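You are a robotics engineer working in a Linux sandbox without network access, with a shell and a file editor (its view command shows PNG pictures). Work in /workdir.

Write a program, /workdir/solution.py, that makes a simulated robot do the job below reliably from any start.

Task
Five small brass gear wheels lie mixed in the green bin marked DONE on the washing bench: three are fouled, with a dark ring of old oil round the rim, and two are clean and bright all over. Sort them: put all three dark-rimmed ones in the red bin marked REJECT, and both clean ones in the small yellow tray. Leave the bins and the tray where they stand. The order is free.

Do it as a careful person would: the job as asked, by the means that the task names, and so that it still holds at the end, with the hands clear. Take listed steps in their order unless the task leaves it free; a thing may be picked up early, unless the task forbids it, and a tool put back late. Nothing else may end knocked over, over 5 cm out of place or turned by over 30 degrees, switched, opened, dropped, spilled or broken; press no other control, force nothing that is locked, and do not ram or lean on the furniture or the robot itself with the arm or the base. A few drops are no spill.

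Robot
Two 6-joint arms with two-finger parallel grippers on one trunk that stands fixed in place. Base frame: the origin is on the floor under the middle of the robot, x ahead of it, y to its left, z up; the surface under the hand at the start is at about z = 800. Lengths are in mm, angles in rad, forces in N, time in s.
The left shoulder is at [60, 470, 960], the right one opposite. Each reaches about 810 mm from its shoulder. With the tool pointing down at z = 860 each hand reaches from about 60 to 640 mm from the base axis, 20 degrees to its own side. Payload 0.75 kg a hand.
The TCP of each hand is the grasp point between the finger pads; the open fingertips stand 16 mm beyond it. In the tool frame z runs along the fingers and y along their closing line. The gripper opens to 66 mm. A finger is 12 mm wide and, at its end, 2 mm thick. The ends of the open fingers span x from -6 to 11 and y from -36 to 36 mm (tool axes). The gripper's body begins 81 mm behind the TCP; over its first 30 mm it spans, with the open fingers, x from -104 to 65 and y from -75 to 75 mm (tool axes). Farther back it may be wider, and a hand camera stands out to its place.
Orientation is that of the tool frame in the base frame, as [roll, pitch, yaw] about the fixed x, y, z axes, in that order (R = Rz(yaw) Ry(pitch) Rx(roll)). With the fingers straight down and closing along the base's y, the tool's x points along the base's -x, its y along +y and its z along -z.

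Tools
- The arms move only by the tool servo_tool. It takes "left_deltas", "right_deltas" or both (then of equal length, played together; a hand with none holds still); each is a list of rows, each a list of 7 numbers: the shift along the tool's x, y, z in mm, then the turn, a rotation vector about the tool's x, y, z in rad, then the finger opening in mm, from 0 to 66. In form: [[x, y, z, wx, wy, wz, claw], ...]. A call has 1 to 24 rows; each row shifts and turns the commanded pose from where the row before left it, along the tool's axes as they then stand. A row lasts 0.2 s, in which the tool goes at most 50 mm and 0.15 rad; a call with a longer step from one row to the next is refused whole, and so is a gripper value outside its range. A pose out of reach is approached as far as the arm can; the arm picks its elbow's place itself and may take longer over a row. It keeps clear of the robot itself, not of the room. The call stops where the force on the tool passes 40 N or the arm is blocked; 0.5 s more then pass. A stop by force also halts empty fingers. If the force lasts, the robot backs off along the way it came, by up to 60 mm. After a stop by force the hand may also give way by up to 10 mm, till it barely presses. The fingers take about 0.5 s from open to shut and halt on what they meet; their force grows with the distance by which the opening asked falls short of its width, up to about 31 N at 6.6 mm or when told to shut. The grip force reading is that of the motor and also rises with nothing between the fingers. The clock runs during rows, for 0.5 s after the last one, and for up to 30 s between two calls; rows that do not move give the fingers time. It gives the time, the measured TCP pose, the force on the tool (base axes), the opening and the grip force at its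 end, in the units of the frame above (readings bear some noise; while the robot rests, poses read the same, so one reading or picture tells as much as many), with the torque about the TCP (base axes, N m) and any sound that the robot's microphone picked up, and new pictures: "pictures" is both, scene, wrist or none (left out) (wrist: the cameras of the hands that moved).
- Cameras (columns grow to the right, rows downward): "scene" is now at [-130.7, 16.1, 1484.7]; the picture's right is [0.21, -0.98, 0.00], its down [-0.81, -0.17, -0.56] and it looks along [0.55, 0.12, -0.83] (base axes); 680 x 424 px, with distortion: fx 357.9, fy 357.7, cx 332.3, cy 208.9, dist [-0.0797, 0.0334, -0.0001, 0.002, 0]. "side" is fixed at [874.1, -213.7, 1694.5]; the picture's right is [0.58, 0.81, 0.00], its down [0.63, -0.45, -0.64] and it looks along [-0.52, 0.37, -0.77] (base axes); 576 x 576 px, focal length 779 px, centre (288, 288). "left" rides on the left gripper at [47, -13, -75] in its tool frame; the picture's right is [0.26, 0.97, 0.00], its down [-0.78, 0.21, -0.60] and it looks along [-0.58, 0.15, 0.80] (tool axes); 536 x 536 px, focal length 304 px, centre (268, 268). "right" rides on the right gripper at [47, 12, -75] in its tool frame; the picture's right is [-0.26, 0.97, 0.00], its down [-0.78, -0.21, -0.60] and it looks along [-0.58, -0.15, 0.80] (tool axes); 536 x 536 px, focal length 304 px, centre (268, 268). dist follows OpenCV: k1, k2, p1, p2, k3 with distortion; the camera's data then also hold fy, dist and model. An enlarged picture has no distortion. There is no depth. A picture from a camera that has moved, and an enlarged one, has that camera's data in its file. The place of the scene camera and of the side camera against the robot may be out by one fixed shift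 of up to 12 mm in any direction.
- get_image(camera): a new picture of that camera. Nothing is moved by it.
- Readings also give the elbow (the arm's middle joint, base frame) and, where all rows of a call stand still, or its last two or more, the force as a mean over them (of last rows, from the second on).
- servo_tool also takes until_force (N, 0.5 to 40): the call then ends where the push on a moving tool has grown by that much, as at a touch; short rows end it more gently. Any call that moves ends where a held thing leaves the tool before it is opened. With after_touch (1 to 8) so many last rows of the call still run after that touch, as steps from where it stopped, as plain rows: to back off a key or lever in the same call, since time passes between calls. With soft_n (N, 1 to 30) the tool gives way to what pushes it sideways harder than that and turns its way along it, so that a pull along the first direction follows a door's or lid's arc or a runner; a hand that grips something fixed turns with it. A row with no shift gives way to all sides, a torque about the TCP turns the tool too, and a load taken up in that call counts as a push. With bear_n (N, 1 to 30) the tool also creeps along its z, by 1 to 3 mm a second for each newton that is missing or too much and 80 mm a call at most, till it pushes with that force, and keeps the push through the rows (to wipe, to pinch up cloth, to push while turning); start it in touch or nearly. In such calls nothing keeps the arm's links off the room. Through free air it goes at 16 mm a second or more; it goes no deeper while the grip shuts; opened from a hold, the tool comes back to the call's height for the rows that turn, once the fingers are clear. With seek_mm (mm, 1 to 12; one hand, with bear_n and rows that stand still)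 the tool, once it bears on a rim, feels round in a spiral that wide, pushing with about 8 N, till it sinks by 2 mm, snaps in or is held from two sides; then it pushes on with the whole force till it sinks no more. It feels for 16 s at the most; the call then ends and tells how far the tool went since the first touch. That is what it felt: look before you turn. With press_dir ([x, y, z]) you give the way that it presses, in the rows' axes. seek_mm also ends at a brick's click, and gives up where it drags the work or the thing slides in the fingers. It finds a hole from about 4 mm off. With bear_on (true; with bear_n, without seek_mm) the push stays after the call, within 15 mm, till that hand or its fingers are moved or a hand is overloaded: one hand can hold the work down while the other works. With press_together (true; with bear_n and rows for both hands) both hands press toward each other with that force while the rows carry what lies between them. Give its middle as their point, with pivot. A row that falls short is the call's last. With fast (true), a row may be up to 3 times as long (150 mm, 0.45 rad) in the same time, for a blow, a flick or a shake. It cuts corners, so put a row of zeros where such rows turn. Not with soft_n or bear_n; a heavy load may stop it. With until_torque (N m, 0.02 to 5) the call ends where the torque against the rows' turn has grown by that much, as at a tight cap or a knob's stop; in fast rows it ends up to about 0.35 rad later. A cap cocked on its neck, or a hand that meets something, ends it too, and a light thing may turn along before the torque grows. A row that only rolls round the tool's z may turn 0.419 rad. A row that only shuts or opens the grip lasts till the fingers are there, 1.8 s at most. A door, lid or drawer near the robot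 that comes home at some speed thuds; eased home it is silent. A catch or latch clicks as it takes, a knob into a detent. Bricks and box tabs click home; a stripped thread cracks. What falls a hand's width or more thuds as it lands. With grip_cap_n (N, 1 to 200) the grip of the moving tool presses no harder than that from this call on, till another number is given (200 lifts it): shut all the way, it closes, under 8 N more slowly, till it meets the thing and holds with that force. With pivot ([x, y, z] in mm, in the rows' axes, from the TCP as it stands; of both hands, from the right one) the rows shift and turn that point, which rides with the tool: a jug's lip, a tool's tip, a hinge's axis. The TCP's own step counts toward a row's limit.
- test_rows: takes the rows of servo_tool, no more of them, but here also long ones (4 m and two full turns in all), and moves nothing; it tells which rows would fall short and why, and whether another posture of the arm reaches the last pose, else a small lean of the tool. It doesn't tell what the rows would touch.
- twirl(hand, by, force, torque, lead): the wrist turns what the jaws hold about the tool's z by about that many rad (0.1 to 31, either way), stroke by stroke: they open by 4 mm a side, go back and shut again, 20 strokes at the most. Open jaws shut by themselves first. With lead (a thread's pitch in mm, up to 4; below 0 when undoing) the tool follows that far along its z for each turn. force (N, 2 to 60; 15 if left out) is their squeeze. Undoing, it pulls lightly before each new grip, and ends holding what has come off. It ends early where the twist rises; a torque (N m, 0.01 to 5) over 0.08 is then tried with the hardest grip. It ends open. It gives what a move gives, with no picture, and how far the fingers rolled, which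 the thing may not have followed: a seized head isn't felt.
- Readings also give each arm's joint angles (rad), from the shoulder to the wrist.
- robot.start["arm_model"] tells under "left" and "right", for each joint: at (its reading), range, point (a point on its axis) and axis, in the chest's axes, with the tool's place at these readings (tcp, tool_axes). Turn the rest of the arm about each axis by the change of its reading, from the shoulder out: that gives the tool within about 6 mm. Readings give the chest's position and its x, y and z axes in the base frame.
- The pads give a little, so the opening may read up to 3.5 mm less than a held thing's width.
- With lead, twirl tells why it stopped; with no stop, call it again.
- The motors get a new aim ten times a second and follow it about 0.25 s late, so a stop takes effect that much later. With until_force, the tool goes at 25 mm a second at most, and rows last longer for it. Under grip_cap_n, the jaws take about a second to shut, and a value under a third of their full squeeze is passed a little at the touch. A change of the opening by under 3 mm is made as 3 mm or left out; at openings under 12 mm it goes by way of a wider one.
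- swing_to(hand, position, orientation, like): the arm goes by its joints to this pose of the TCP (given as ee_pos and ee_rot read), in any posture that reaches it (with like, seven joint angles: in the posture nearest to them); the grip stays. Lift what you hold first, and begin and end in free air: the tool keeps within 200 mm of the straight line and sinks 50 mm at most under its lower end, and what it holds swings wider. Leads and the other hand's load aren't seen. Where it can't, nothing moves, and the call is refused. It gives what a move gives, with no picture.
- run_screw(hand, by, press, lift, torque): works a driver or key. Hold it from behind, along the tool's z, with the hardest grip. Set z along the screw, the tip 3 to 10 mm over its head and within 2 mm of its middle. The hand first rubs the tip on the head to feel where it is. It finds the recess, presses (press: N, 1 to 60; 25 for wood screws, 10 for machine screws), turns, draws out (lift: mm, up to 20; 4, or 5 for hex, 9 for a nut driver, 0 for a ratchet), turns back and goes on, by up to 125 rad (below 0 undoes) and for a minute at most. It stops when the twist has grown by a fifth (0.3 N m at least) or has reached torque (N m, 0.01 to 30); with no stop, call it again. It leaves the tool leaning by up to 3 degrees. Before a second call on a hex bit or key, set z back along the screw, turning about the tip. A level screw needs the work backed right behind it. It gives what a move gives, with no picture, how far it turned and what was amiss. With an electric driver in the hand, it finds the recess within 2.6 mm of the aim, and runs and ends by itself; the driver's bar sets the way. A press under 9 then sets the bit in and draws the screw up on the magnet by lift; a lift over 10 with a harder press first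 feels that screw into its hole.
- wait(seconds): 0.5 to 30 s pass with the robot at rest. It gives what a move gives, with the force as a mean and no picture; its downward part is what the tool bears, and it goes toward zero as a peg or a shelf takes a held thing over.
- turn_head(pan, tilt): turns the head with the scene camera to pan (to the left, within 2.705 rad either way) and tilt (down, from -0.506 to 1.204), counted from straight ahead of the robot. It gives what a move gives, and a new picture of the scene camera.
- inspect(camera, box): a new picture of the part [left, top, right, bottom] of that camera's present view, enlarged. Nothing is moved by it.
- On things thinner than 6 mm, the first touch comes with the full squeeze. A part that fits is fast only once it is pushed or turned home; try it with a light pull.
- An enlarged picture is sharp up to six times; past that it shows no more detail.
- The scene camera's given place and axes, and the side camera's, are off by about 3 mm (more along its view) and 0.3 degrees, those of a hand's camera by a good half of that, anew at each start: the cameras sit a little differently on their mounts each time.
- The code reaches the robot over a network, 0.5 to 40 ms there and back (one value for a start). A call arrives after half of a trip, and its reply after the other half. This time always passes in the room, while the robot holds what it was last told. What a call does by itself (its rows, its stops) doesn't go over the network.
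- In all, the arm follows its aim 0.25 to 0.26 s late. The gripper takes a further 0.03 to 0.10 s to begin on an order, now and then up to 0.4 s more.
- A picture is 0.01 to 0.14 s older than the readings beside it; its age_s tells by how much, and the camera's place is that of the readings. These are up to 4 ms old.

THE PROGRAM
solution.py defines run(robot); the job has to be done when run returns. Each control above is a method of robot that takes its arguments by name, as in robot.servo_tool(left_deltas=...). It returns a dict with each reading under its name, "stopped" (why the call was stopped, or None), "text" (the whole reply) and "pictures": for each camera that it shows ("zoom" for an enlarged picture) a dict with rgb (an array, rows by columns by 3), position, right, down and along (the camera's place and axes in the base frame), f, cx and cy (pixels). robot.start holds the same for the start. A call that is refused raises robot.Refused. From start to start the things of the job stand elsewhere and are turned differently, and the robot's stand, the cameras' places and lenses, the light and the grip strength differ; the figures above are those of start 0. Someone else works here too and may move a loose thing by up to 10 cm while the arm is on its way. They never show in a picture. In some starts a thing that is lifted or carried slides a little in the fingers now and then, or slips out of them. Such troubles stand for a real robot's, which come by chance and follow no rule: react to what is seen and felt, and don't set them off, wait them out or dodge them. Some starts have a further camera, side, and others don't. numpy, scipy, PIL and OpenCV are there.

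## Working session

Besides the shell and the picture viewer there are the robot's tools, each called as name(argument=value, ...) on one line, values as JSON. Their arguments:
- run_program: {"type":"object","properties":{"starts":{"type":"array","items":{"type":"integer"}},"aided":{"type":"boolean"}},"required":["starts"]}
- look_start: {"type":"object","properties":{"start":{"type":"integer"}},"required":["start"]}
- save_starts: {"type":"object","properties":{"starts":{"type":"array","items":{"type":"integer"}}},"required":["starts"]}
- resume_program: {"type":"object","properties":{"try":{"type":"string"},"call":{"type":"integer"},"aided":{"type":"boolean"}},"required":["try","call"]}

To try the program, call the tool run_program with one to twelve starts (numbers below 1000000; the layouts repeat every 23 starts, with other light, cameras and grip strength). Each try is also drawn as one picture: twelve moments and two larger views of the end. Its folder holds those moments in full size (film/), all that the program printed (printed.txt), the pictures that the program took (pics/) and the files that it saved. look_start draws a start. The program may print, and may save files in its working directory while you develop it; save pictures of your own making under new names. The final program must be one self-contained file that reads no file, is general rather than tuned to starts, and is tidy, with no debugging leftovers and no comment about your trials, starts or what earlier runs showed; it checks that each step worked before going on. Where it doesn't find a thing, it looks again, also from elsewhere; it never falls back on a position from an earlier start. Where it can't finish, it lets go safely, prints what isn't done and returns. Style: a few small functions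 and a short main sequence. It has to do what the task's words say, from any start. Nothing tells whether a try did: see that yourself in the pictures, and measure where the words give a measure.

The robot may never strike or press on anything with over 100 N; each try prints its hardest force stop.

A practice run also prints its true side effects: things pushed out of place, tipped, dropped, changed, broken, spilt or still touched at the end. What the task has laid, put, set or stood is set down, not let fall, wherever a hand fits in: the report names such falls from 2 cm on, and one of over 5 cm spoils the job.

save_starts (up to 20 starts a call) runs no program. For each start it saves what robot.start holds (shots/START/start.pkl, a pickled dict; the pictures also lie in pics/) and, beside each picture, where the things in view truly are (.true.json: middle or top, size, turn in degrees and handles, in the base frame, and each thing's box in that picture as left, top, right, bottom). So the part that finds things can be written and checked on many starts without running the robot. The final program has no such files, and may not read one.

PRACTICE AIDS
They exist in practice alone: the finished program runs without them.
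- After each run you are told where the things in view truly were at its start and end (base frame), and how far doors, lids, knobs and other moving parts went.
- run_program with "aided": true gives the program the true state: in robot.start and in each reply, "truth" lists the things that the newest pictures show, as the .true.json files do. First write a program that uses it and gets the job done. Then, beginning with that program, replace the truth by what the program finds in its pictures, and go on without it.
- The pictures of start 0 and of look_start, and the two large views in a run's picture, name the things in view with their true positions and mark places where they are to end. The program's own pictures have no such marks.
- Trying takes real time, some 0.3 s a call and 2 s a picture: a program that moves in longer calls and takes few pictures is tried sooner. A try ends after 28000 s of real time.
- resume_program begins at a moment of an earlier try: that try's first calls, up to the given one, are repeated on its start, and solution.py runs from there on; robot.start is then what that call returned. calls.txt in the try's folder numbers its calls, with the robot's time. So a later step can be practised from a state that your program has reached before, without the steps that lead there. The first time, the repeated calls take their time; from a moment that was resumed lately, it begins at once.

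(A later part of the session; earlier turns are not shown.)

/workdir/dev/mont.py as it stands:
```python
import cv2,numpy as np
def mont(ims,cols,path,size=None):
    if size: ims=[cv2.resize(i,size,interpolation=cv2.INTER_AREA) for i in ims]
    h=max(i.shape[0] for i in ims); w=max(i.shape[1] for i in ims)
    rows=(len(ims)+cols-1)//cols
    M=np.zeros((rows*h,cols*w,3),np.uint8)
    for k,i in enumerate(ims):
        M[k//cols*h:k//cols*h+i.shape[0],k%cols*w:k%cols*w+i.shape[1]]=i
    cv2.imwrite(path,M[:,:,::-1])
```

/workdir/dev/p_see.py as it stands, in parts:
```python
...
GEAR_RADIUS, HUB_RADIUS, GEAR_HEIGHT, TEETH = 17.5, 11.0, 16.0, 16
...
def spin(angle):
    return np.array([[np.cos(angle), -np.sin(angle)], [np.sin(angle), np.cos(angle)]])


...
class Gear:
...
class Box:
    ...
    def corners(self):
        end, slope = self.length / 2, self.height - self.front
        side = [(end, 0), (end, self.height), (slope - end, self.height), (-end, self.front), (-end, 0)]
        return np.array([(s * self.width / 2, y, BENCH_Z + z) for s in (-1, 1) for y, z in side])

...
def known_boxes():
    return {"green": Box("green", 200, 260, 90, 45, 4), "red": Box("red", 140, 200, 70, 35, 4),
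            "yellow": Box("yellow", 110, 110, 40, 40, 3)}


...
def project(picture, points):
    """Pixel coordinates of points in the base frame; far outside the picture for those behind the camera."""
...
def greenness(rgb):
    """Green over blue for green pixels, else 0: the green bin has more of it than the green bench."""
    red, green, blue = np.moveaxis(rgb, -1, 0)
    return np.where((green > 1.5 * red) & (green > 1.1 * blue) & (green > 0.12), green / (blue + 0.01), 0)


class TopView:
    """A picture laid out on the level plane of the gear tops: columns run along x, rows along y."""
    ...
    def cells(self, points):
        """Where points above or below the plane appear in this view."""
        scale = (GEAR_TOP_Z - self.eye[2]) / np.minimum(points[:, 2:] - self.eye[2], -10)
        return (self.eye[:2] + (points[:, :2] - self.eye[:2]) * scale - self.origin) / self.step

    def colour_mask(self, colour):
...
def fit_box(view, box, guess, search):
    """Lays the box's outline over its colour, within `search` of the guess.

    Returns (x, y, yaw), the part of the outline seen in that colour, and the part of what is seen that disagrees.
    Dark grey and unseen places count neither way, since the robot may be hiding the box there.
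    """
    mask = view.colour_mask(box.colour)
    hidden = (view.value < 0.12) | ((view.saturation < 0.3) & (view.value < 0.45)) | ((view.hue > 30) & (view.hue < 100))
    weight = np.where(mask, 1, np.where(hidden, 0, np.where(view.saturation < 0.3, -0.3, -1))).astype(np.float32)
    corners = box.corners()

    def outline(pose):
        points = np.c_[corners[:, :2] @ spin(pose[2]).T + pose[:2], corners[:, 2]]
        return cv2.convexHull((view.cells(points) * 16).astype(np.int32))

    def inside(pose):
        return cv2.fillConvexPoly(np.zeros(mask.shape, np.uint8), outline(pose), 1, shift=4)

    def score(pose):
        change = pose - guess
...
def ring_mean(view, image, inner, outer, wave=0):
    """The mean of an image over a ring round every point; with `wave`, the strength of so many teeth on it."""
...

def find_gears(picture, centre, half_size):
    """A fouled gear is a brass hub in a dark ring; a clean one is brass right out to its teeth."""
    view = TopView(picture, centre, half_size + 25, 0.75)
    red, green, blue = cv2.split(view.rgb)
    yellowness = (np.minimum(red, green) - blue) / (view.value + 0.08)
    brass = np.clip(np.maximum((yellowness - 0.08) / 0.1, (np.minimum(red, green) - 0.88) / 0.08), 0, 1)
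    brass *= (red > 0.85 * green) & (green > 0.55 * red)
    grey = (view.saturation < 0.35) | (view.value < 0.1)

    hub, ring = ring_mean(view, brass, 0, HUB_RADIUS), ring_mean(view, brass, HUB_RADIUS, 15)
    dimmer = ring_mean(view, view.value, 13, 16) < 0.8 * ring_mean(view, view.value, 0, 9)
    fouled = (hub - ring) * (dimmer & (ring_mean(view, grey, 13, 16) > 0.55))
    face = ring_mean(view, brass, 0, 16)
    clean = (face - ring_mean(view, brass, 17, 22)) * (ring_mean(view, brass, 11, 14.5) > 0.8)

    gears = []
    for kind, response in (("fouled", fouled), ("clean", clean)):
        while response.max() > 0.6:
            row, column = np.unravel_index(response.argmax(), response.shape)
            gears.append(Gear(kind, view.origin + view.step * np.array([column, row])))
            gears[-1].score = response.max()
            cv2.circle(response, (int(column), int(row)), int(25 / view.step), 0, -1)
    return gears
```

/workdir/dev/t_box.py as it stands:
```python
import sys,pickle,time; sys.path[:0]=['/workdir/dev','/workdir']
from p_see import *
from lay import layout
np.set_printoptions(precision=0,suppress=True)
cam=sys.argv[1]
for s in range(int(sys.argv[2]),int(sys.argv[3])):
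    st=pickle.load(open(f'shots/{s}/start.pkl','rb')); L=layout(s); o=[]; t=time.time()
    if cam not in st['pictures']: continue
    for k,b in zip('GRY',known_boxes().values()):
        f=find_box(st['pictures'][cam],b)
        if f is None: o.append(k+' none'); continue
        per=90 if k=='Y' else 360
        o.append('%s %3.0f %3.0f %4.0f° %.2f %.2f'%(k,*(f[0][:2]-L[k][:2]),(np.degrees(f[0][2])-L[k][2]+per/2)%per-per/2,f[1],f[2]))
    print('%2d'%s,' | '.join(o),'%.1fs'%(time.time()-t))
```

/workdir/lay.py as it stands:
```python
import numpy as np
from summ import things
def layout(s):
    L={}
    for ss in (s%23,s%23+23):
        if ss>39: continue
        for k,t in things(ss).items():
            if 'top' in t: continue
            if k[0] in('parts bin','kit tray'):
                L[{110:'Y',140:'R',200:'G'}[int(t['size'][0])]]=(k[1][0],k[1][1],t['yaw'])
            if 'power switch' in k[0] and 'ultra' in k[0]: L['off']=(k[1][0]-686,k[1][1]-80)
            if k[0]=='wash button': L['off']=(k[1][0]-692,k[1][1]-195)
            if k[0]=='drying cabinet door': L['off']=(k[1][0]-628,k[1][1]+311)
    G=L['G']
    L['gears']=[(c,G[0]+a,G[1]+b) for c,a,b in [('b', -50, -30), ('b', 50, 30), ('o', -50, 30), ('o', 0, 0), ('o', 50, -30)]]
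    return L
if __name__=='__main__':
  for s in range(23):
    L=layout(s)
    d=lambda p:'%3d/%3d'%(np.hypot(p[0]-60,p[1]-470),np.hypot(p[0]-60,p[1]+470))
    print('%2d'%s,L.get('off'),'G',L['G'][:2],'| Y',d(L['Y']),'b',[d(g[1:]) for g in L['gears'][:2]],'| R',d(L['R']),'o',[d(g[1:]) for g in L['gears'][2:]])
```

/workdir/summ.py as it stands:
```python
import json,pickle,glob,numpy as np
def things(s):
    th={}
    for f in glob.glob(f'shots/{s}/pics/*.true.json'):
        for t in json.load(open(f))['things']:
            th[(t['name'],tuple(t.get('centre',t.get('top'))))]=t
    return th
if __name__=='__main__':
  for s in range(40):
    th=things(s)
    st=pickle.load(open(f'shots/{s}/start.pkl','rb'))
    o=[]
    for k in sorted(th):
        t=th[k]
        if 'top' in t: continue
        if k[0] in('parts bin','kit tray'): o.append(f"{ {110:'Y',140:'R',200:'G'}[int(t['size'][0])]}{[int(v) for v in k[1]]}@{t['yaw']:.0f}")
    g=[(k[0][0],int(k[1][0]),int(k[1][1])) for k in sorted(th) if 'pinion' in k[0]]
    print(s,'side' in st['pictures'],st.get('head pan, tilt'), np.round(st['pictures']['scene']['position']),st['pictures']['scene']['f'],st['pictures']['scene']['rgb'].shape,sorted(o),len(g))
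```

View /workdir/pics/a.png

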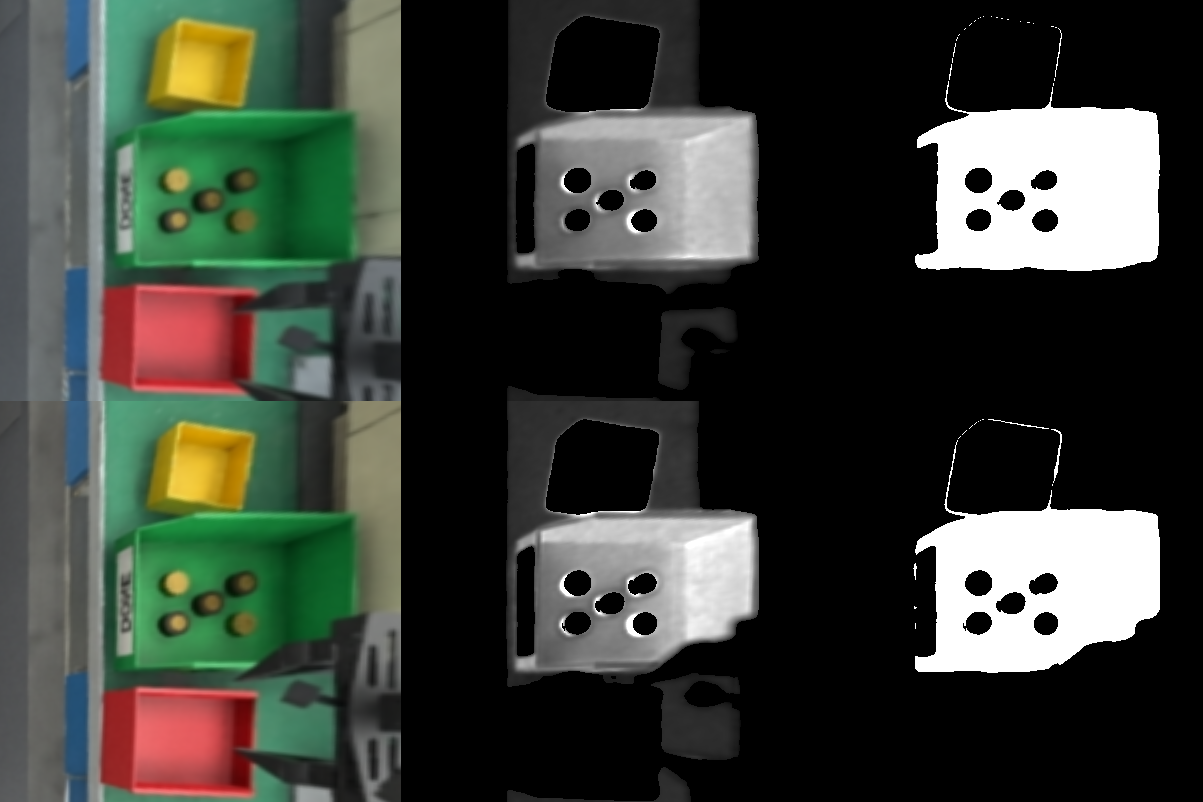

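```bash
cd /workdir; python3 - <<'E'
import re
s=open('dev/p_see.py').read()
old=s[s.index("    hidden = (view.value < 0.12)"):s.index("    corners = box.corners()\n\n    def outline")]
new='''    hidden = (view.value < 0.12) | ((view.saturation < 0.3) & (view.value < 0.45))
    neutral = (view.saturation < 0.3) | ((view.hue > 30) & (view.hue < 100))
    weight = np.select([mask, hidden, neutral], [1, 0, -0.15], -1).astype(np.float32)
'''
s=s.replace(old,new)
open('dev/p_see.py','w').write(s)
E
python3 dev/t_box.py scene 0 40
cat > dev/t_gear.py <<'E'
import sys,pickle,time,glob; sys.path[:0]=['/workdir/dev','/workdir']
from p_see import *
from lay import layout
np.set_printoptions(precision=0,suppress=True)
def show(pic,gears,c,half):
    t=time.time()
    found=find_gears(pic,np.array(c,float),half)
    o=[]
    used=set()
    for k,x,y in gears:
        uv=project(pic,np.array([x,y,819.])); h,w=pic['rgb'].shape[:2]
        vis=10<uv[0]<w-10 and 10<uv[1]<h-10
        m=[g for g in found if np.linalg.norm(g.xy-(x,y))<28]
        if m:
            g=m[0]; used.add(g); o.append('%s%s %3.0f %3.0f %.2f'%(k,'' if (k=='o')==(g.kind=='fouled') else '!!',*(g.xy-(x,y)),g.score))
        else: o.append(k+('   MISS       ' if vis else '   -          '))
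    return ' | '.join(o)+''.join(' EXTRA %s %s %.2f'%(g.kind,g.xy,g.score) for g in found if g not in used)+' %.2fs'%(time.time()-t)
if __name__=='__main__':
  if sys.argv[1]=='log':
    for f in sys.argv[2:]:
        L=pickle.load(open(f,'rb')); s=int(f.split('start')[1].split('/')[0]); lay=layout(s)
        for i,e in enumerate(L):
            for n,p in e['r'].get('pictures',{}).items():
                if e['tag'] in('start','zoom','shape') or (n in('left','right') and n!=e.get('h')): continue
                print(s,i,n,'%4.0f'%p['position'][2],show(p,lay['gears'],lay['G'][:2],np.array([140,110])))
  else:
    for s in range(40):
        st=pickle.load(open(f'shots/{s}/start.pkl','rb')); lay=layout(s)
        if sys.argv[1] in st['pictures']: print('%2d'%s,show(st['pictures'][sys.argv[1]],lay['gears'],lay['G'][:2],np.array([140,110])))
E
python3 dev/t_gear.py log runs/003_start0/log.pkl runs/004_start{1,8}/log.pkl
```

```text
 0 G   6  -4    0° 0.84 0.05 | R   7  -5    0° 0.98 0.02 | Y   8  -5   -2° 1.00 0.00 0.3s
 1 G  11 -10   -1° 0.83 0.05 | R  10  -5    1° 0.99 0.01 | Y  11  -7   -2° 1.00 0.02 0.3s
 2 G  14  -9   -1° 0.79 0.05 | R  17  -8    1° 0.95 0.04 | Y  14 -13   -1° 0.49 0.00 0.3s
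 3 G -11  -4   -1° 0.83 0.05 | R  -6  -3   -1° 0.95 0.02 | Y -10  -1   -1° 0.96 0.00 0.3s
 4 G  17  -3    0° 0.89 0.05 | R  14  -0    0° 1.00 0.05 | Y  17  -5   -1° 0.93 0.02 0.3s
 5 G  -3   3   -0° 0.81 0.05 | R  -1   6    2° 0.95 0.03 | Y   2   3   -0° 0.92 0.00 0.3s
 6 G   7  -5   -0° 0.90 0.03 | R   4  -3    0° 1.00 0.02 | Y   6  -5    0° 1.01 0.00 0.4s
 7 G  18  -2    1° 0.88 0.05 | R  15   2   -1° 0.93 0.03 | Y  18  -5    1° 1.03 0.01 0.3s
 8 G   8   4   -0° 0.87 0.05 | R  11   6   -0° 0.99 0.03 | Y   9   4    0° 1.02 0.00 0.3s
 9 G   4  -1   -0° 0.87 0.03 | R   5  -4   -1° 0.99 0.02 | Y   3  -1    1° 1.01 0.01 0.3s
10 G  -6  -7   -0° 0.83 0.06 | R  -8  -5    1° 1.00 0.01 | Y  -5  -6    1° 1.00 0.00 0.3s
11 G -13   5    0° 0.85 0.06 | R -10   2    0° 0.96 0.02 | Y  -9   4   -1° 0.93 0.02 0.3s
12 G  -7  -0    0° 0.82 0.05 | R -13   0   -1° 0.99 0.02 | Y  -4   0   -0° 1.02 0.01 0.3s
13 G  18  -7   -3° 0.69 0.06 | R  15   5   -1° 0.94 0.03 | Y  17  -3    1° 0.91 0.02 0.3s
14 G  -5  -5   -0° 0.85 0.05 | R   0  -5   -0° 1.01 0.02 | Y  -4  -5    1° 1.01 0.01 0.3s
15 G   8  -8   -1° 0.77 0.05 | R   6  -5   -0° 0.99 0.02 | Y   6  -5    0° 1.00 0.00 0.3s
16 G  -2 -10    0° 0.89 0.04 | R  -3  -5   -0° 1.00 0.02 | Y   0 -11    0° 1.02 0.04 0.3s
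17 G  -7  -3   -2° 0.89 0.04 | R  -6   2   -1° 1.02 0.01 | Y  -4  -5    0° 0.93 0.00 0.4s
18 G  12 -15   -2° 0.75 0.06 | R   5  -4    0° 0.99 0.02 | Y   8 -14   -1° 1.01 0.00 0.3s
19 G   6  -3    1° 0.88 0.04 | R   6  -1    0° 1.01 0.05 | Y  10  -5   -1° 1.02 0.03 0.3s
20 G  13  10   -0° 0.84 0.06 | R  17  11    1° 1.00 0.02 | Y  14   9   -1° 0.96 0.00 0.3s
21 G  11  -1   -1° 0.88 0.05 | R  10   7   -0° 0.97 0.02 | Y  12  -1    1° 0.98 0.03 0.3s
22 G   7  -2    0° 0.87 0.06 | R   9   1   -0° 0.97 0.01 | Y  11  -9   -1° 0.55 0.00 0.3s
23 G   2  -3    0° 0.87 0.05 | R   5  -2    1° 0.98 0.03 | Y   2  -5    0° 1.01 0.01 0.3s
24 G -13   7    0° 0.91 0.03 | R -12   6   -1° 1.00 0.02 | Y -10   2   -1° 0.69 0.12 0.3s
25 G  -2   6    0° 0.87 0.05 | R   1   8    4° 0.93 0.04 | Y   0   5    1° 0.51 0.00 0.3s
26 G   3  13    0° 0.84 0.04 | R   4  16    0° 1.01 0.02 | Y   1   8   -1° 1.00 0.01 0.3s
27 G  18  -3   -0° 0.82 0.05 | R  13   2   -1° 1.01 0.05 | Y  17  -2   -1° 0.88 0.03 0.4s
28 G   3   7    0° 0.80 0.05 | R   4  12    2° 0.94 0.05 | Y   3   5    1° 0.99 0.02 0.5s
29 G  22   7   -2° 0.88 0.06 | R  21  12    2° 1.01 0.03 | Y  23   3   -0° 1.02 0.01 0.4s
30 G   0  -9    0° 0.87 0.04 | R   1 -10   -1° 0.99 0.02 | Y  -4  -6    0° 1.00 0.00 0.4s
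31 G  -8  -3    0° 0.81 0.07 | R  -2  -6   -0° 0.99 0.02 | Y  -6  -4   -0° 0.99 0.00 0.4s
32 G  -4  -4   -0° 0.87 0.04 | R  -2  -6    0° 0.99 0.02 | Y  -1  -3    1° 1.03 0.03 0.4s
33 G   5 -11   -1° 0.84 0.05 | R   6  -3    1° 0.98 0.02 | Y   6  -8    1° 1.02 0.01 0.4s
34 G  -4  -2    0° 0.86 0.06 | R   2   1    1° 0.98 0.04 | Y  -3  -4   -0° 0.99 0.03 0.4s
35 G  -5  11   -0° 0.75 0.05 | R -12   8   -0° 0.98 0.02 | Y  -4   9    0° 1.02 0.01 0.3s
36 G   1   1   -1° 0.86 0.05 | R   1   4   -1° 0.85 0.03 | Y   2   3   -0° 1.01 0.01 0.3s
37 G  -5   8    0° 0.82 0.05 | R  -1   6    0° 1.00 0.02 | Y  -5   6    1° 1.01 0.01 0.3s
38 G   5  -1   -0° 0.90 0.06 | R   2   3   -1° 1.02 0.02 | Y   3  -2    0° 1.00 0.00 0.4s
39 G   6  -8    0° 0.88 0.04 | R   4  -5   -0° 1.00 0.02 | Y  11 -11    2° 1.03 0.05 0.3s
0 5 left 1127 b  -4 -14 0.86 | b  -4 -17 0.81 | o!!  -3 -14 0.82 | o   MISS        | o   MISS        0.09s
0 6 left 1065 b  -4 -11 0.88 | b  -5 -14 0.87 | o   MISS        | o   MISS        | o   MISS        0.08s
0 7 left 1027 b  -3  -9 0.88 | b  -5 -11 0.89 | o   MISS        | o  -2 -10 0.62 | o   MISS        0.08s
0 8 left  998 b  -2  -8 0.87 | b  -5  -9 0.91 | o   MISS        | o  -2  -8 0.66 | o   MISS        0.08s
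0 9 left  971 b  -2  -6 0.88 | b  -5  -8 0.92 | o  -2  -5 0.66 | o  -2  -7 0.68 | o   MISS        0.08s
0 10 left  970 b  -2  -6 0.87 | b  -4  -7 0.91 | o  -1  -5 0.65 | o  -2  -6 0.68 | o   MISS        0.08s
0 11 left  970 b  -2  -6 0.87 | b  -4  -7 0.91 | o  -1  -5 0.65 | o  -2  -6 0.68 | o   MISS        0.08s
0 12 left  922 b  -2  -4 0.84 | b  -4  -3 0.93 | o  -2  -3 0.75 | o   1  -1 0.68 | o   MISS        0.08s
0 13 left  978 b  -2  -8 0.83 | b  -4  -7 0.86 | o  -1  -7 0.64 | o   MISS        | o   MISS        0.08s
0 14 left  995 b   MISS        | b  -3  -9 0.84 | o   MISS        | o  -1  -8 0.65 | o   MISS        0.08s
0 15 left  980 b  -4  -7 0.86 | b   MISS        | o  -5  -7 0.79 | o   MISS        | o   MISS        0.08s
0 16 left 1057 b  -5 -11 0.86 | b   MISS        | o   MISS        | o   MISS        | o  -6 -15 0.61 0.08s
0 36 zoom 1694 b  -1  -8 0.92 | b  -0  -8 0.93 | o   MISS        | o   MISS        | o   MISS        0.10s
0 37 zoom 1694 b   -           | b   -           | o   -           | o   -           | o   -           0.09s
0 38 zoom 1694 b   -           | b   -           | o   -           | o   -           | o   -           0.08s
0 39 zoom 1694 b  -0  -7 0.82 | b  -0  -8 0.90 | o  -2  -8 0.68 | o  -2  -8 0.70 | o  -1  -8 0.73 0.08s
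0 41 zoom 1485 b   8  -4 0.92 | b   8  -4 0.92 | o   MISS        | o   MISS        | o   MISS        0.08s
0 42 zoom 1485 b   -           | b   -           | o   -           | o   -           | o   -           0.09s
0 43 zoom 1485 b   -           | b   -           | o   -           | o   -           | o   -           0.09s
0 44 zoom 1485 b   8  -4 0.90 | b   8  -4 0.91 | o  10  -4 0.77 | o  10  -4 0.74 | o   9  -4 0.69 0.08s
1 3 right 1060 b  -1  -7 0.87 | b  -5  -3 0.86 | o   MISS        | o  -3  -4 0.74 | o   MISS        0.09s
1 4 right 1005 b   0  -8 0.88 | b  -4  -4 0.88 | o   MISS        | o  -2  -5 0.77 | o   MISS        0.08s
1 5 right  955 b   2  -8 0.87 | b  -1  -4 0.90 | o   MISS        | o   2  -6 0.70 | o!!   2  -4 0.83 0.09s
1 7 right 1050 b  -2  -6 0.89 | b  -6  -3 0.87 | o  -3  -6 0.62 | o  -4  -4 0.79 | o   MISS        0.08s
1 8 right 1009 b  -1  -6 0.89 | b  -5  -4 0.92 | o  -2  -6 0.68 | o  -1  -5 0.86 | o   MISS        0.09s
1 9 right  959 b   1  -6 0.90 | b  -4  -3 0.94 | o  -1  -5 0.77 | o   1  -4 0.80 | o   MISS        0.09s
1 11 right 1038 b   -           | b  -2  -8 0.92 | o   -           | o   -           | o   -           0.08s
1 12 right  983 b   -           | b   0  -8 0.92 | o   -           | o   -           | o   -           0.08s
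1 13 right  934 b   -           | b   2  -7 0.92 | o   -           | o   -           | o   -           0.08s
1 15 right 1040 b   MISS        | b  -4  -8 0.92 | o   MISS        | o   MISS        | o   MISS        0.08s
1 16 right 1004 b   MISS        | b  -2  -7 0.94 | o   MISS        | o   MISS        | o   MISS        0.08s
1 17 right  955 b   MISS        | b  -0  -6 0.94 | o   MISS        | o   MISS        | o   2  -3 0.62 0.08s
8 3 left 1057 b  -2  -2 0.89 | b  -3  -2 0.84 | o   MISS        | o  -2  -2 0.64 | o   MISS        0.08s
8 4 left 1002 b  -2   1 0.90 | b  -4   0 0.87 | o   MISS        | o  -2   0 0.69 | o  -1   1 0.62 0.08s
8 5 left  955 b   0   1 0.84 | b  -3   0 0.91 | o   MISS        | o  -2   1 0.72 | o  -1   0 0.61 0.08s
8 7 left 1046 b  -2  -2 0.88 | b  -6   0 0.79 | o   MISS        | o  -3  -2 0.81 | o   MISS        0.08s
8 8 left 1006 b  -2  -1 0.89 | b  -4  -1 0.86 | o   MISS        | o  -2  -1 0.80 | o   MISS        0.08s
8 9 left  957 b  -1   0 0.90 | b   MISS        | o  -0  -1 0.64 | o  -2  -1 0.85 | o   MISS        0.08s
8 11 left 1023 b   0  -1 0.81 | b  -1   2 0.87 | o   -           | o   MISS        | o  -0   0 0.62 0.08s
8 12 left  982 b   MISS        | b  -0   2 0.89 | o   -           | o   MISS        | o   MISS        0.07s
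8 13 left  932 b   -           | b   0   2 0.90 | o   -           | o   MISS        | o   MISS        0.08s
8 15 left 1056 b   MISS        | b   MISS        | o   MISS        | o   MISS        | o   MISS        0.08s
8 16 left 1003 b   MISS        | b   MISS        | o   MISS        | o   MISS        | o   MISS        0.09s
8 17 left  953 b   MISS        | b   MISS        | o   -           | o   MISS        | o   MISS        0.08s
```

```bash
cd /workdir; cat > dev/t_crop.py <<'E'
import sys,pickle,time,glob; sys.path[:0]=['/workdir/dev','/workdir']
from p_see import *
from lay import layout
from mont import mont
ims=[]
for f,idx in (('runs/003_start0/log.pkl',(5,9,41,44)),('runs/004_start1/log.pkl',(3,5,17)),('runs/004_start8/log.pkl',(5,))):
    L=pickle.load(open(f,'rb')); s=int(f.split('start')[1].split('/')[0]); lay=layout(s)
    for i in idx:
        e=L[i]; P=e['r']['pictures']; p=P.get('zoom') or P[e['h']]
        v=TopView(p,lay['G'][:2],np.array([90,70]),0.5)
        ims.append((v.rgb*255).astype(np.uint8))
mont(ims,4,'pics/a.png')
E
python3 dev/t_crop.py
```

```text
(no output)
```

View /workdir/pics/a.png

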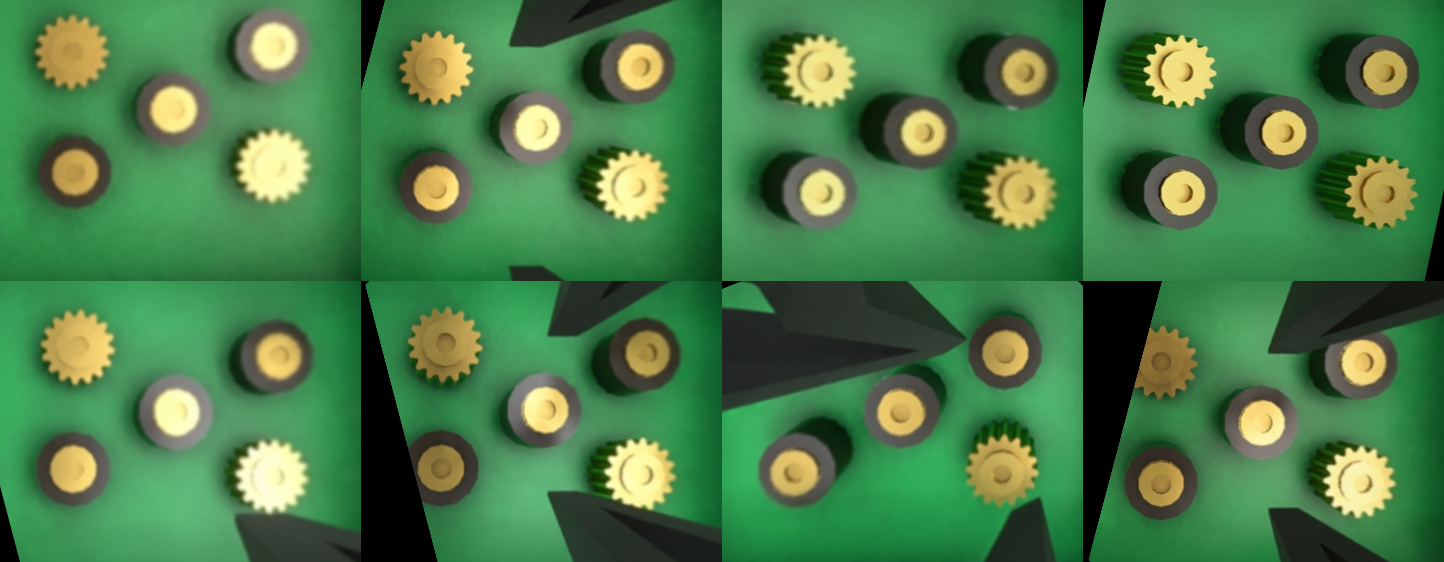

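```bash
cd /workdir; python3 - <<'E'
s=open('dev/p_see.py').read()
i=s.index("def find_gears")
s=s[:i]+'''def brassiness(view):
    """1 where the view has the colour of brass and is about the brightest thing nearby, 0 elsewhere."""
    red, green, blue = cv2.split(view.rgb)
    light = np.minimum(red, green)
    coloured = ((light - blue > 0.1 * view.value + 0.02) | (light > 0.9)) & (red > 0.85 * green) & (green > 0.55 * red)
    shine = light + np.maximum(light - blue, 0)
    disc = cv2.getStructuringElement(cv2.MORPH_ELLIPSE, (int(16 / view.step) | 1,) * 2)
    brightest = cv2.dilate(cv2.GaussianBlur(shine, (0, 0), 1.5 / view.step), disc)
    return coloured * np.clip((shine / (brightest + 0.02) - 0.55) / 0.15, 0, 1)


def find_gears(picture, centre, half_size):
    """A fouled gear is a brass hub in a dark ring; a clean one is brass right out to its teeth."""
    view = TopView(picture, centre, half_size + 25, 0.75)
    brass = brassiness(view)
    dark = (view.saturation < 0.45) & (brass < 0.5) & ((view.hue < 90) | (view.saturation < 0.25)) | (view.value < 0.1)
    hub = ring_mean(view, brass, 0, HUB_RADIUS) - ring_mean(view, brass, HUB_RADIUS, 15)
    face = ring_mean(view, brass, 0, 16) - ring_mean(view, brass, 17, 22)
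    responses = {"fouled": hub * (ring_mean(view, dark, 13, 16) > 0.5),
                 "clean": face * (ring_mean(view, brass, 11.5, 14.5) > 0.75)}
    gears = []
    for kind, response in responses.items():
        while response.max() > 0.6:
            row, column = np.unravel_index(response.argmax(), response.shape)
            gears.append(Gear(kind, view.origin + view.step * np.array([column, row])))
            gears[-1].score = response.max()
            cv2.circle(response, (int(column), int(row)), int(25 / view.step), 0, -1)
    return gears
'''
open('dev/p_see.py','w').write(s)
E
python3 dev/t_gear.py log runs/003_start0/log.pkl runs/004_start{1,4}/log.pkl | grep -v "   -           | o   -           | o   -           | o   -"; python3 dev/t_gear.py scene | grep -E "MISS|EXTRA|!!"
```

```text
0 5 left 1127 b  -4 -14 0.89 | b  -4 -17 0.93 | o  -2 -14 0.92 | o  -3 -16 0.88 | o  -4 -17 0.83 0.08s
0 6 left 1065 b  -4 -11 0.89 | b  -4 -14 0.94 | o  -2 -11 0.92 | o  -3 -12 0.90 | o  -4 -13 0.84 0.07s
0 7 left 1027 b  -3  -9 0.89 | b  -4 -11 0.93 | o  -2  -9 0.94 | o  -2 -10 0.88 | o  -2 -10 0.86 0.07s
0 8 left  998 b  -2  -8 0.89 | b  -4  -9 0.94 | o  -2  -7 0.94 | o  -2  -8 0.88 | o  -1  -8 0.89 0.07s
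0 9 left  971 b  -2  -6 0.88 | b  -4  -8 0.94 | o  -2  -6 0.95 | o  -2  -6 0.88 | o  -0  -7 0.89 0.07s
0 10 left  970 b  -2  -6 0.88 | b  -4  -7 0.93 | o  -2  -5 0.92 | o  -2  -6 0.88 | o   0  -7 0.89 0.07s
0 11 left  970 b  -2  -6 0.88 | b  -4  -7 0.93 | o  -2  -5 0.93 | o  -2  -6 0.88 | o   0  -7 0.89 0.07s
0 12 left  922 b  -3  -5 0.77 | b  -4  -3 0.88 | o  -2  -2 0.92 | o   1  -2 0.65 | o   MISS        0.07s
0 13 left  978 b  -2  -8 0.86 | b  -3  -7 0.91 | o  -2  -6 0.91 | o   MISS        | o   MISS        0.07s
0 14 left  995 b   MISS        | b  -3  -8 0.92 | o  -1  -7 0.94 | o  -2  -8 0.91 | o   MISS        0.07s
0 15 left  980 b  -4  -7 0.89 | b   MISS        | o  -4  -7 0.90 | o   MISS        | o   MISS        0.07s
0 16 left 1057 b  -5 -11 0.89 | b   MISS        | o  -4 -11 0.91 | o  -5 -12 0.90 | o   MISS        0.07s
0 36 zoom 1694 b  -1  -8 0.91 | b  -0  -8 0.91 | o  -2  -7 0.93 | o  -2  -8 0.93 | o  -1  -8 0.93 0.07s
0 39 zoom 1694 b  -0  -7 0.81 | b  -0  -8 0.90 | o  -2  -7 0.95 | o  -2  -8 0.93 | o  -1  -8 0.94 0.07s
0 41 zoom 1485 b   9  -4 0.93 | b   8  -4 0.93 | o  10  -4 0.92 | o  10  -4 0.94 | o  11  -4 0.92 0.07s
0 44 zoom 1485 b   8  -4 0.86 | b   8  -4 0.88 | o  10  -4 0.90 | o  10  -4 0.93 | o  11  -4 0.92 0.07s
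1 3 right 1060 b  -1  -7 0.88 | b  -4  -2 0.93 | o  -3  -6 0.89 | o  -2  -4 0.83 | o  -1  -2 0.92 0.08s
1 4 right 1005 b  -0  -8 0.88 | b  -3  -4 0.93 | o  -2  -7 0.89 | o   0  -5 0.86 | o   1  -4 0.94 0.08s
1 5 right  955 b   2  -8 0.86 | b  -0  -4 0.94 | o  -0  -7 0.87 | o   2  -6 0.88 | o   3  -4 0.93 0.08s
1 7 right 1050 b  -2  -6 0.91 | b  -6  -3 0.92 | o  -4  -6 0.90 | o  -4  -4 0.87 | o   MISS        0.07s
1 8 right 1009 b  -0  -6 0.91 | b  -4  -4 0.93 | o  -2  -6 0.90 | o  -1  -4 0.88 | o   MISS        0.08s
1 9 right  959 b   1  -6 0.91 | b  -4  -3 0.91 | o  -0  -5 0.91 | o   1  -4 0.82 | o   MISS        0.08s
1 11 right 1038 b   -           | b  -1  -8 0.92 | o   -           | o   -           | o   -           0.08s
1 12 right  983 b   -           | b   0  -7 0.92 | o   -           | o   -           | o   -           0.08s
1 13 right  934 b   -           | b   2  -7 0.91 | o   -           | o   -           | o   -           0.08s
1 15 right 1040 b   MISS        | b  -4  -7 0.93 | o  -6  -8 0.85 | o  -4  -7 0.88 | o  -2  -6 0.91 0.08s
1 16 right 1004 b   MISS        | b  -2  -7 0.94 | o  -5  -6 0.85 | o  -2  -6 0.89 | o   0  -5 0.92 0.08s
1 17 right  955 b   MISS        | b  -0  -6 0.93 | o  -4  -4 0.85 | o  -1  -4 0.87 | o   2  -4 0.91 0.08s
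4 3 right 1058 b  -2  15 0.92 | b   MISS        | o   1  15 0.91 | o   0  12 0.89 | o  -1  10 0.93 0.07s
4 4 right 1004 b  -2  10 0.92 | b   1   3 0.85 | o   1  10 0.93 | o  -1   7 0.91 | o  -3   4 0.92 0.07s
4 5 right  954 b  -2   9 0.91 | b   1   1 0.84 | o   2   8 0.92 | o  -1   4 0.93 | o  -3   2 0.93 0.07s
4 7 right 1051 b  -2   8 0.91 | b   3   2 0.88 | o   2   9 0.85 | o   2   4 0.82 | o  -1   2 0.70 0.07s
4 8 right 1006 b  -2   7 0.92 | b   2   0 0.89 | o   2   6 0.87 | o   0   3 0.86 | o   MISS        0.07s
4 9 right  954 b  -1   4 0.92 | b   3  -2 0.89 | o   4   4 0.88 | o   2   1 0.91 | o   MISS        0.07s
4 11 right 1038 b   -           | b   0  11 0.89 | o   -           | o   -           | o   -           0.07s
4 12 right  983 b   -           | b   0   8 0.89 | o   -           | o   -           | o   -           0.07s
4 13 right  932 b   -           | b   0   5 0.88 | o   -           | o   -           | o  -3   6 0.67 0.07s
4 15 right 1045 b   MISS        | b   1  12 0.86 | o  -2  17 0.82 | o  -2  14 0.85 | o  -1  10 0.89 EXTRA fouled [ 357. -263.] 0.60 0.07s
4 16 right 1005 b   MISS        | b   2   9 0.87 | o  -0  16 0.83 | o   0  12 0.87 | o  -0   8 0.91 0.07s
4 17 right  957 b   MISS        | b   2   4 0.76 | o   0  14 0.82 | o   0  10 0.87 | o  -0   5 0.93 0.07s
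 3 b  -9  -2 0.93 | b -10  -3 0.98 | o  -7  -2 0.73 | o  -8  -2 0.77 | o   MISS        0.07s
 4 b  15   0 0.98 | b  14   1 0.88 | o  18  -1 0.77 | o   MISS        | o   MISS        0.08s
 5 b   0   3 0.98 | b  -1   3 0.98 | o   2   4 0.86 | o   2   4 0.76 | o   MISS        0.08s
 6 b   7  -2 0.92 | b   6  -2 0.99 | o   MISS        | o   MISS        | o   MISS        0.08s
 7 b  16  -2 0.92 | b  17  -1 0.97 | o   MISS        | o   MISS        | o   MISS        0.07s
13 b  15   2 0.81 | b  15   2 0.86 | o  17   2 0.69 | o   MISS        | o   MISS        0.07s
15 b   5  -4 0.98 | b   4  -4 0.98 | o   8  -4 0.75 | o   6  -4 0.61 | o   MISS        0.07s
16 b  -3  -8 0.87 | b  -4  -8 0.95 | o   MISS        | o   MISS        | o   MISS        0.07s
17 b  -5  -1 0.99 | b  -4  -1 0.98 | o  -4   0 0.76 | o   MISS        | o   MISS        EXTRA clean [ 290. -104.] 0.64 0.07s
18 b   5  -9 0.98 | b   6  -8 0.96 | o   7  -8 0.77 | o   9  -9 0.70 | o   MISS        0.07s
19 b   5  -2 0.91 | b   4  -2 0.99 | o   7  -4 0.79 | o   MISS        | o   MISS        0.08s
21 b   9   2 0.97 | b   9   3 0.98 | o  10   2 0.89 | o  11   2 0.89 | o   MISS        0.08s
22 b   8  -4 0.88 | b   8  -4 0.96 | o  11  -2 0.69 | o  11  -3 0.70 | o   MISS        0.08s
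23 b   2  -3 0.90 | b   2  -3 0.98 | o   4  -2 0.77 | o   4  -2 0.84 | o   MISS        0.08s
24 b -10   8 0.89 | b -10   4 0.83 | o   MISS        | o -11   4 0.81 | o   MISS        0.08s
25 b  -1   6 0.90 | b  -2   5 0.98 | o   1   7 0.76 | o   2   6 0.80 | o   MISS        0.09s
26 b   2  10 0.88 | b   1  11 0.98 | o   4  12 0.73 | o   5  12 0.70 | o   MISS        0.08s
27 b  15   2 0.97 | b  15   3 0.89 | o  18   2 0.77 | o   MISS        | o   MISS        0.08s
28 b   4   7 0.68 | b   3   7 0.77 | o   MISS        | o   MISS        | o   MISS        0.08s
30 b  -5  -7 0.99 | b  -6  -8 0.89 | o  -0  -8 0.74 | o   MISS        | o   MISS        0.07s
32 b  -2  -2 0.82 | b  -3  -2 0.90 | o  -0  -2 0.70 | o   0  -2 0.73 | o   MISS        0.08s
33 b   6  -7 0.92 | b   6  -6 0.97 | o   8  -6 0.81 | o   9  -7 0.85 | o   MISS        0.07s
35 b  -5   9 0.93 | b  -6  10 0.96 | o  -3  10 0.76 | o  -3  10 0.79 | o  -2  10 0.77 EXTRA clean [330.  19.] 0.69 0.08s
36 b  -1   4 0.98 | b  -0   4 0.95 | o   3   4 0.76 | o   3   4 0.73 | o   MISS        0.08s
37 b  -5   7 0.89 | b  -6   7 0.98 | o  -2   8 0.72 | o  -2   8 0.67 | o   MISS        0.08s
38 b   4   0 1.00 | b   5  -1 0.98 | o   4   0 0.84 | o   4   0 0.80 | o   MISS        0.07s
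39 b   4  -8 0.94 | b   4  -8 0.96 | o   8  -9 0.61 | o   MISS        | o   MISS        0.08s
```

```bash
cd /workdir; cat > dev/t_fit.py <<'E'
import sys,pickle,time,glob; sys.path[:0]=['/workdir/dev','/workdir']
from p_see import *
from lay import layout
np.set_printoptions(precision=0,suppress=True)
rng=np.random.default_rng(0)
for f in sys.argv[1:]:
    L=pickle.load(open(f,'rb')); s=int(f.split('start')[1].split('/')[0]); lay=layout(s)
    for i,e in enumerate(L):
        if e['tag']!='view': continue
        p=e['r']['pictures'][e['h']]; o=[]
        gs=find_gears(p,np.array(lay['G'][:2]),np.array([100,80]))
        d=[min((g.xy-t[1:] for t in lay['gears']),key=np.linalg.norm) for g in gs]
        t=time.time()
        for k,b in zip('GRY',known_boxes().values()):
            T=np.array([*lay[k][:2],np.radians(lay[k][2])])
            v=TopView(p,T[:2],b.length+40,2.)
            fit=fit_box(v,b,T+rng.uniform(-1,1,3)*[15,15,.04],0)
            o.append('%s %3.0f %3.0f %3.0f° %.2f %.2f'%(k,*(fit[0][:2]-T[:2]),np.degrees(fit[0][2]-T[2]),fit[1],fit[2]) if fit[1]>.1 else k+' '*23)
        print(s,'%2d'%i,'%4.0f'%p['position'][2],np.median(d,0) if d else '',' | '.join(o),'%.2f'%v.bench_green)
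E
python3 dev/t_fit.py runs/004_start{0,1,4,8}/log.pkl; grep -m8 view runs/004_start1/printed.txt
```

```text
0 16 1056 [ -2. -10.] G  -9 -11   3° 0.46 0.29 | R   2 -15  -3° 0.27 0.06 | Y                        1.74
0 17 1001 [-2. -8.] G -10 -13   4° 0.41 0.22 | R                        | Y                        1.86
0 18  952 [-1. -4.] G  -8 -17  -1° 0.32 0.15 | R                        | Y                        1.86
0 20 1046 [ -4. -10.] G  -2 -19  -2° 0.36 0.35 | R -39 -32 -16° 0.60 0.14 | Y                        1.64
0 21 1006 [-4. -8.] G  -1 -19  -1° 0.35 0.29 | R -42 -46 -12° 0.50 0.24 | Y                        1.74
0 22  956 [-2. -4.] G   3 -22  -1° 0.29 0.20 | R  24  98 -46° 0.15 0.05 | Y                        1.81
0 24 1022 [ 2. -9.] G  -1 -13   2° 0.47 0.17 | R                        | Y                        1.77
0 25  982 [ 2. -7.] G   0 -14   4° 0.44 0.15 | R                        | Y   9  -6   9° 0.12 0.08 1.82
0 26  932 [ 3. -5.] G  -2  14  -0° 0.26 0.12 | R                        | Y                        1.85
0 28 1056 [ -0. -11.] G  -5  -9   1° 0.45 0.16 | R                        | Y -13 -26  -0° 0.67 0.06 1.69
0 29 1001 [ 1. -8.] G  -3  -4  -0° 0.40 0.12 | R                        | Y -13 -25  -2° 0.55 0.08 1.81
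0 30  952 [ 0. -5.] G  -3  -3  -1° 0.32 0.09 | R                        | Y -24 -50   5° 0.39 0.01 1.90
1  3 1060 [-2. -4.] G -11  -1   2° 0.43 0.37 | R                        | Y   7  -2   3° 0.47 0.00 1.58
1  4 1005 [-0. -5.] G -12  -2   2° 0.40 0.27 | R                        | Y   6 -30 -10° 0.10 0.00 1.73
1  5  955 [ 2. -6.] G  24   1   7° 0.31 0.18 | R                        | Y                        1.75
1  7 1050 [-4. -5.] G  -0   1   2° 0.28 0.35 | R                        | Y   4  -2   2° 0.99 0.00 1.48
1  8 1009 [-2. -5.] G   2   2   3° 0.19 0.45 | R                        | Y   6  -4   2° 0.92 0.06 1.55
1  9  959 [-0. -4.] G   4   4   4° 0.17 0.30 | R                        | Y  34 -76  -3° 0.52 0.23 1.69
1 11 1038 [-1. -8.] G  -7 -13   0° 0.34 0.15 | R -15  11  15° 0.11 0.08 | Y                        1.72
1 12  983 [ 0. -7.] G  -8 -15   1° 0.32 0.13 | R                        | Y                        1.89
1 13  934 [ 2. -7.] G  36 -16  -3° 0.20 0.15 | R                        | Y                        1.86
1 15 1040 [-4. -7.] G  -7 -13  -0° 0.47 0.31 | R -43  39  16° 0.58 0.06 | Y                        1.70
1 16 1004 [-2. -6.] G  -7 -13  -1° 0.46 0.24 | R -63  73  14° 0.46 0.08 | Y                        1.73
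1 17  955 [-1. -4.] G  -5 -14  -4° 0.37 0.17 | R -124 154 -76° 0.24 0.03 | Y                        1.76
4  3 1058 [-1. 14.] G  -5  13  -6° 0.48 0.27 | R                        | Y -16  -5 -13° 0.62 0.11 1.76
4  4 1004 [-0.  7.] G  -9  14  -8° 0.42 0.21 | R                        | Y -15 -34 -10° 0.13 0.07 1.82
4  5  954 [-0.  4.] G   6  14   5° 0.31 0.15 | R                        | Y                        1.84
4  7 1051 [0. 5.] G   3   9  -3° 0.26 0.38 | R                        | Y -18  17  -4° 0.74 0.23 1.53
4  8 1006 [1. 4.] G   5   9  -3° 0.21 0.36 | R                        | Y -24  18   1° 0.56 0.35 1.58
4  9  954 [2. 2.] G   7  11  -4° 0.16 0.24 | R                        | Y                        1.72
4 11 1038 [ 0. 11.] G  -5   9  -3° 0.43 0.14 | R                        | Y                        1.88
4 12  983 [-0.  8.] G  -5   6  -3° 0.36 0.15 | R                        | Y                        1.94
4 13  932 [-1.  6.] G -11   5  -4° 0.22 0.13 | R                        | Y                        1.91
4 15 1045 [-2. 13.] G  -3  12  -3° 0.55 0.25 | R -29 101  -2° 0.43 0.09 | Y                        1.73
4 16 1005 [ 0. 10.] G  -3  10  -4° 0.53 0.21 | R -21 121 -13° 0.34 0.16 | Y                        1.78
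4 17  957 [0. 8.] G   4  10  -3° 0.39 0.18 | R -20 189 -30° 0.11 0.35 | Y                        1.85
8  3 1057 [-2. -2.] G  -8  -6  -1° 0.47 0.28 | R  -0   4  -2° 0.21 0.02 | Y                        1.74
8  4 1002 [-2.  1.] G -11  -6   1° 0.43 0.22 | R                        | Y                        1.85
8  5  955 [-0.  1.] G  16  -8  -1° 0.33 0.15 | R                        | Y                        1.85
8  7 1046 [-2. -2.] G   1  -9  -1° 0.37 0.36 | R  -6 -12  -1° 0.85 0.11 | Y                        1.60
8  8 1006 [-1. -1.] G   1  -9  -1° 0.36 0.29 | R   7  45   6° 0.67 0.10 | Y                        1.73
8  9  957 [-1.  0.] G   2 -13  -1° 0.32 0.20 | R  46 116  78° 0.15 0.09 | Y                        1.81
8 11 1023 [-0.  0.] G  -6   5   1° 0.46 0.17 | R                        | Y                        1.80
8 12  982 [0. 1.] G  -8   6   1° 0.41 0.17 | R                        | Y                        1.86
8 13  932 [1. 0.] G   7 -12   3° 0.25 0.12 | R                        | Y                        1.84
8 15 1056 [ 0. -1.] G  -7   0   2° 0.38 0.20 | R                        | Y  -0  -4  -2° 0.97 0.02 1.68
8 16 1003 [0. 0.] G  -4   5   0° 0.37 0.14 | R                        | Y  -5  -9   8° 0.83 0.13 1.80
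8 17  953 [1. 0.] G   1   5   1° 0.31 0.08 | R                        | Y -29 -113 -10° 0.35 0.15 1.88
view right t 6.6 cmd [429.5 -88.  982. ] err [-2.6 -0.2  1.7] rot err [-0.1  0.1  0.1] F [-19.8, -18.9, -8.4] w 52.1 0.0 None
view right t 7.8 cmd [438.5 -88.  922. ] err [0.1 2.1 7.6] rot err [ 0.4 -0.3  0.1] F [4.0, 5.3, 7.1] w 52.1 0.1 None
view right t 8.7 cmd [446. -88. 872.] err [0.  2.8 7. ] rot err [ 0.3 -0.3  0.2] F [3.3, 5.1, 5.2] w 52.1 0.0 None
view right t 12.3 cmd [ 379.5 -118.   982. ] err [  2.6   0.7 -11. ] rot err [-0.8  1.1  0.2] F [15.2, 15.6, 1.6] w 52.1 0.0 None
view right t 13.5 cmd [ 388.5 -118.   922. ] err [1.4 1.3 7.9] rot err [ 0.7 -0.6  0.1] F [1.7, 3.1, 7.1] w 52.1 0.0 None
view right t 14.4 cmd [ 396. -118.  872.] err [1.7 2.6 7.8] rot err [ 0.7 -0.6  0.2] F [3.0, 3.4, 6.4] w 52.1 0.0 None
view right t 19.9 cmd [479.5 -58.  982. ] err [-2.2 -0.1  1.5] rot err [ 0.   0.  -0.5] F [-18.8, -18.0, -7.7] w 52.1 0.0 None
view right t 21.0 cmd [488.5 -58.  922. ] err [-0.9  1.6  7.6] rot err [ 0.4 -0.5 -0.2] F [4.0, 3.5, 6.6] w 52.1 0.1 None
```

```bash
cd /workdir; cat > dev/t_fit2.py <<'E'
import sys,pickle,time,glob; sys.path[:0]=['/workdir/dev','/workdir']
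from p_see import *
from lay import layout
from mont import mont
ims=[];ms=[]
for s,i in ((0,20),(1,3),(4,3),(8,7)):
    L=pickle.load(open(f'runs/004_start{s}/log.pkl','rb')); lay=layout(s); e=L[i]
    p=e['r']['pictures'][e['h']]
    b=known_boxes()['green']; T=np.array([*lay['G'][:2],np.radians(lay['G'][2])])
    v=TopView(p,T[:2],b.length+40,1.6)
    pose=fit_box(v,b,T,0)[0]
    c=b.corners()
    im=(v.rgb*255).astype(np.uint8); m=np.repeat(np.clip((greenness(v.rgb)-1)/1.5*255,0,255).astype(np.uint8)[...,None],3,2).copy()
    m[v.colour_mask('green'),0]=0
    for q,col in((T,(255,255,255)),(pose,(255,0,0))):
        h=cv2.convexHull(v.cells(np.c_[c[:,:2]@spin(q[2]).T+q[:2],c[:,2]]).astype(np.int32)); cv2.polylines(im,[h],True,col)
    ims.append(im); ms.append(m)
mont(ims+ms,4,'pics/a.png')
E
python3 dev/t_fit2.py
```

```text
(no output)
```

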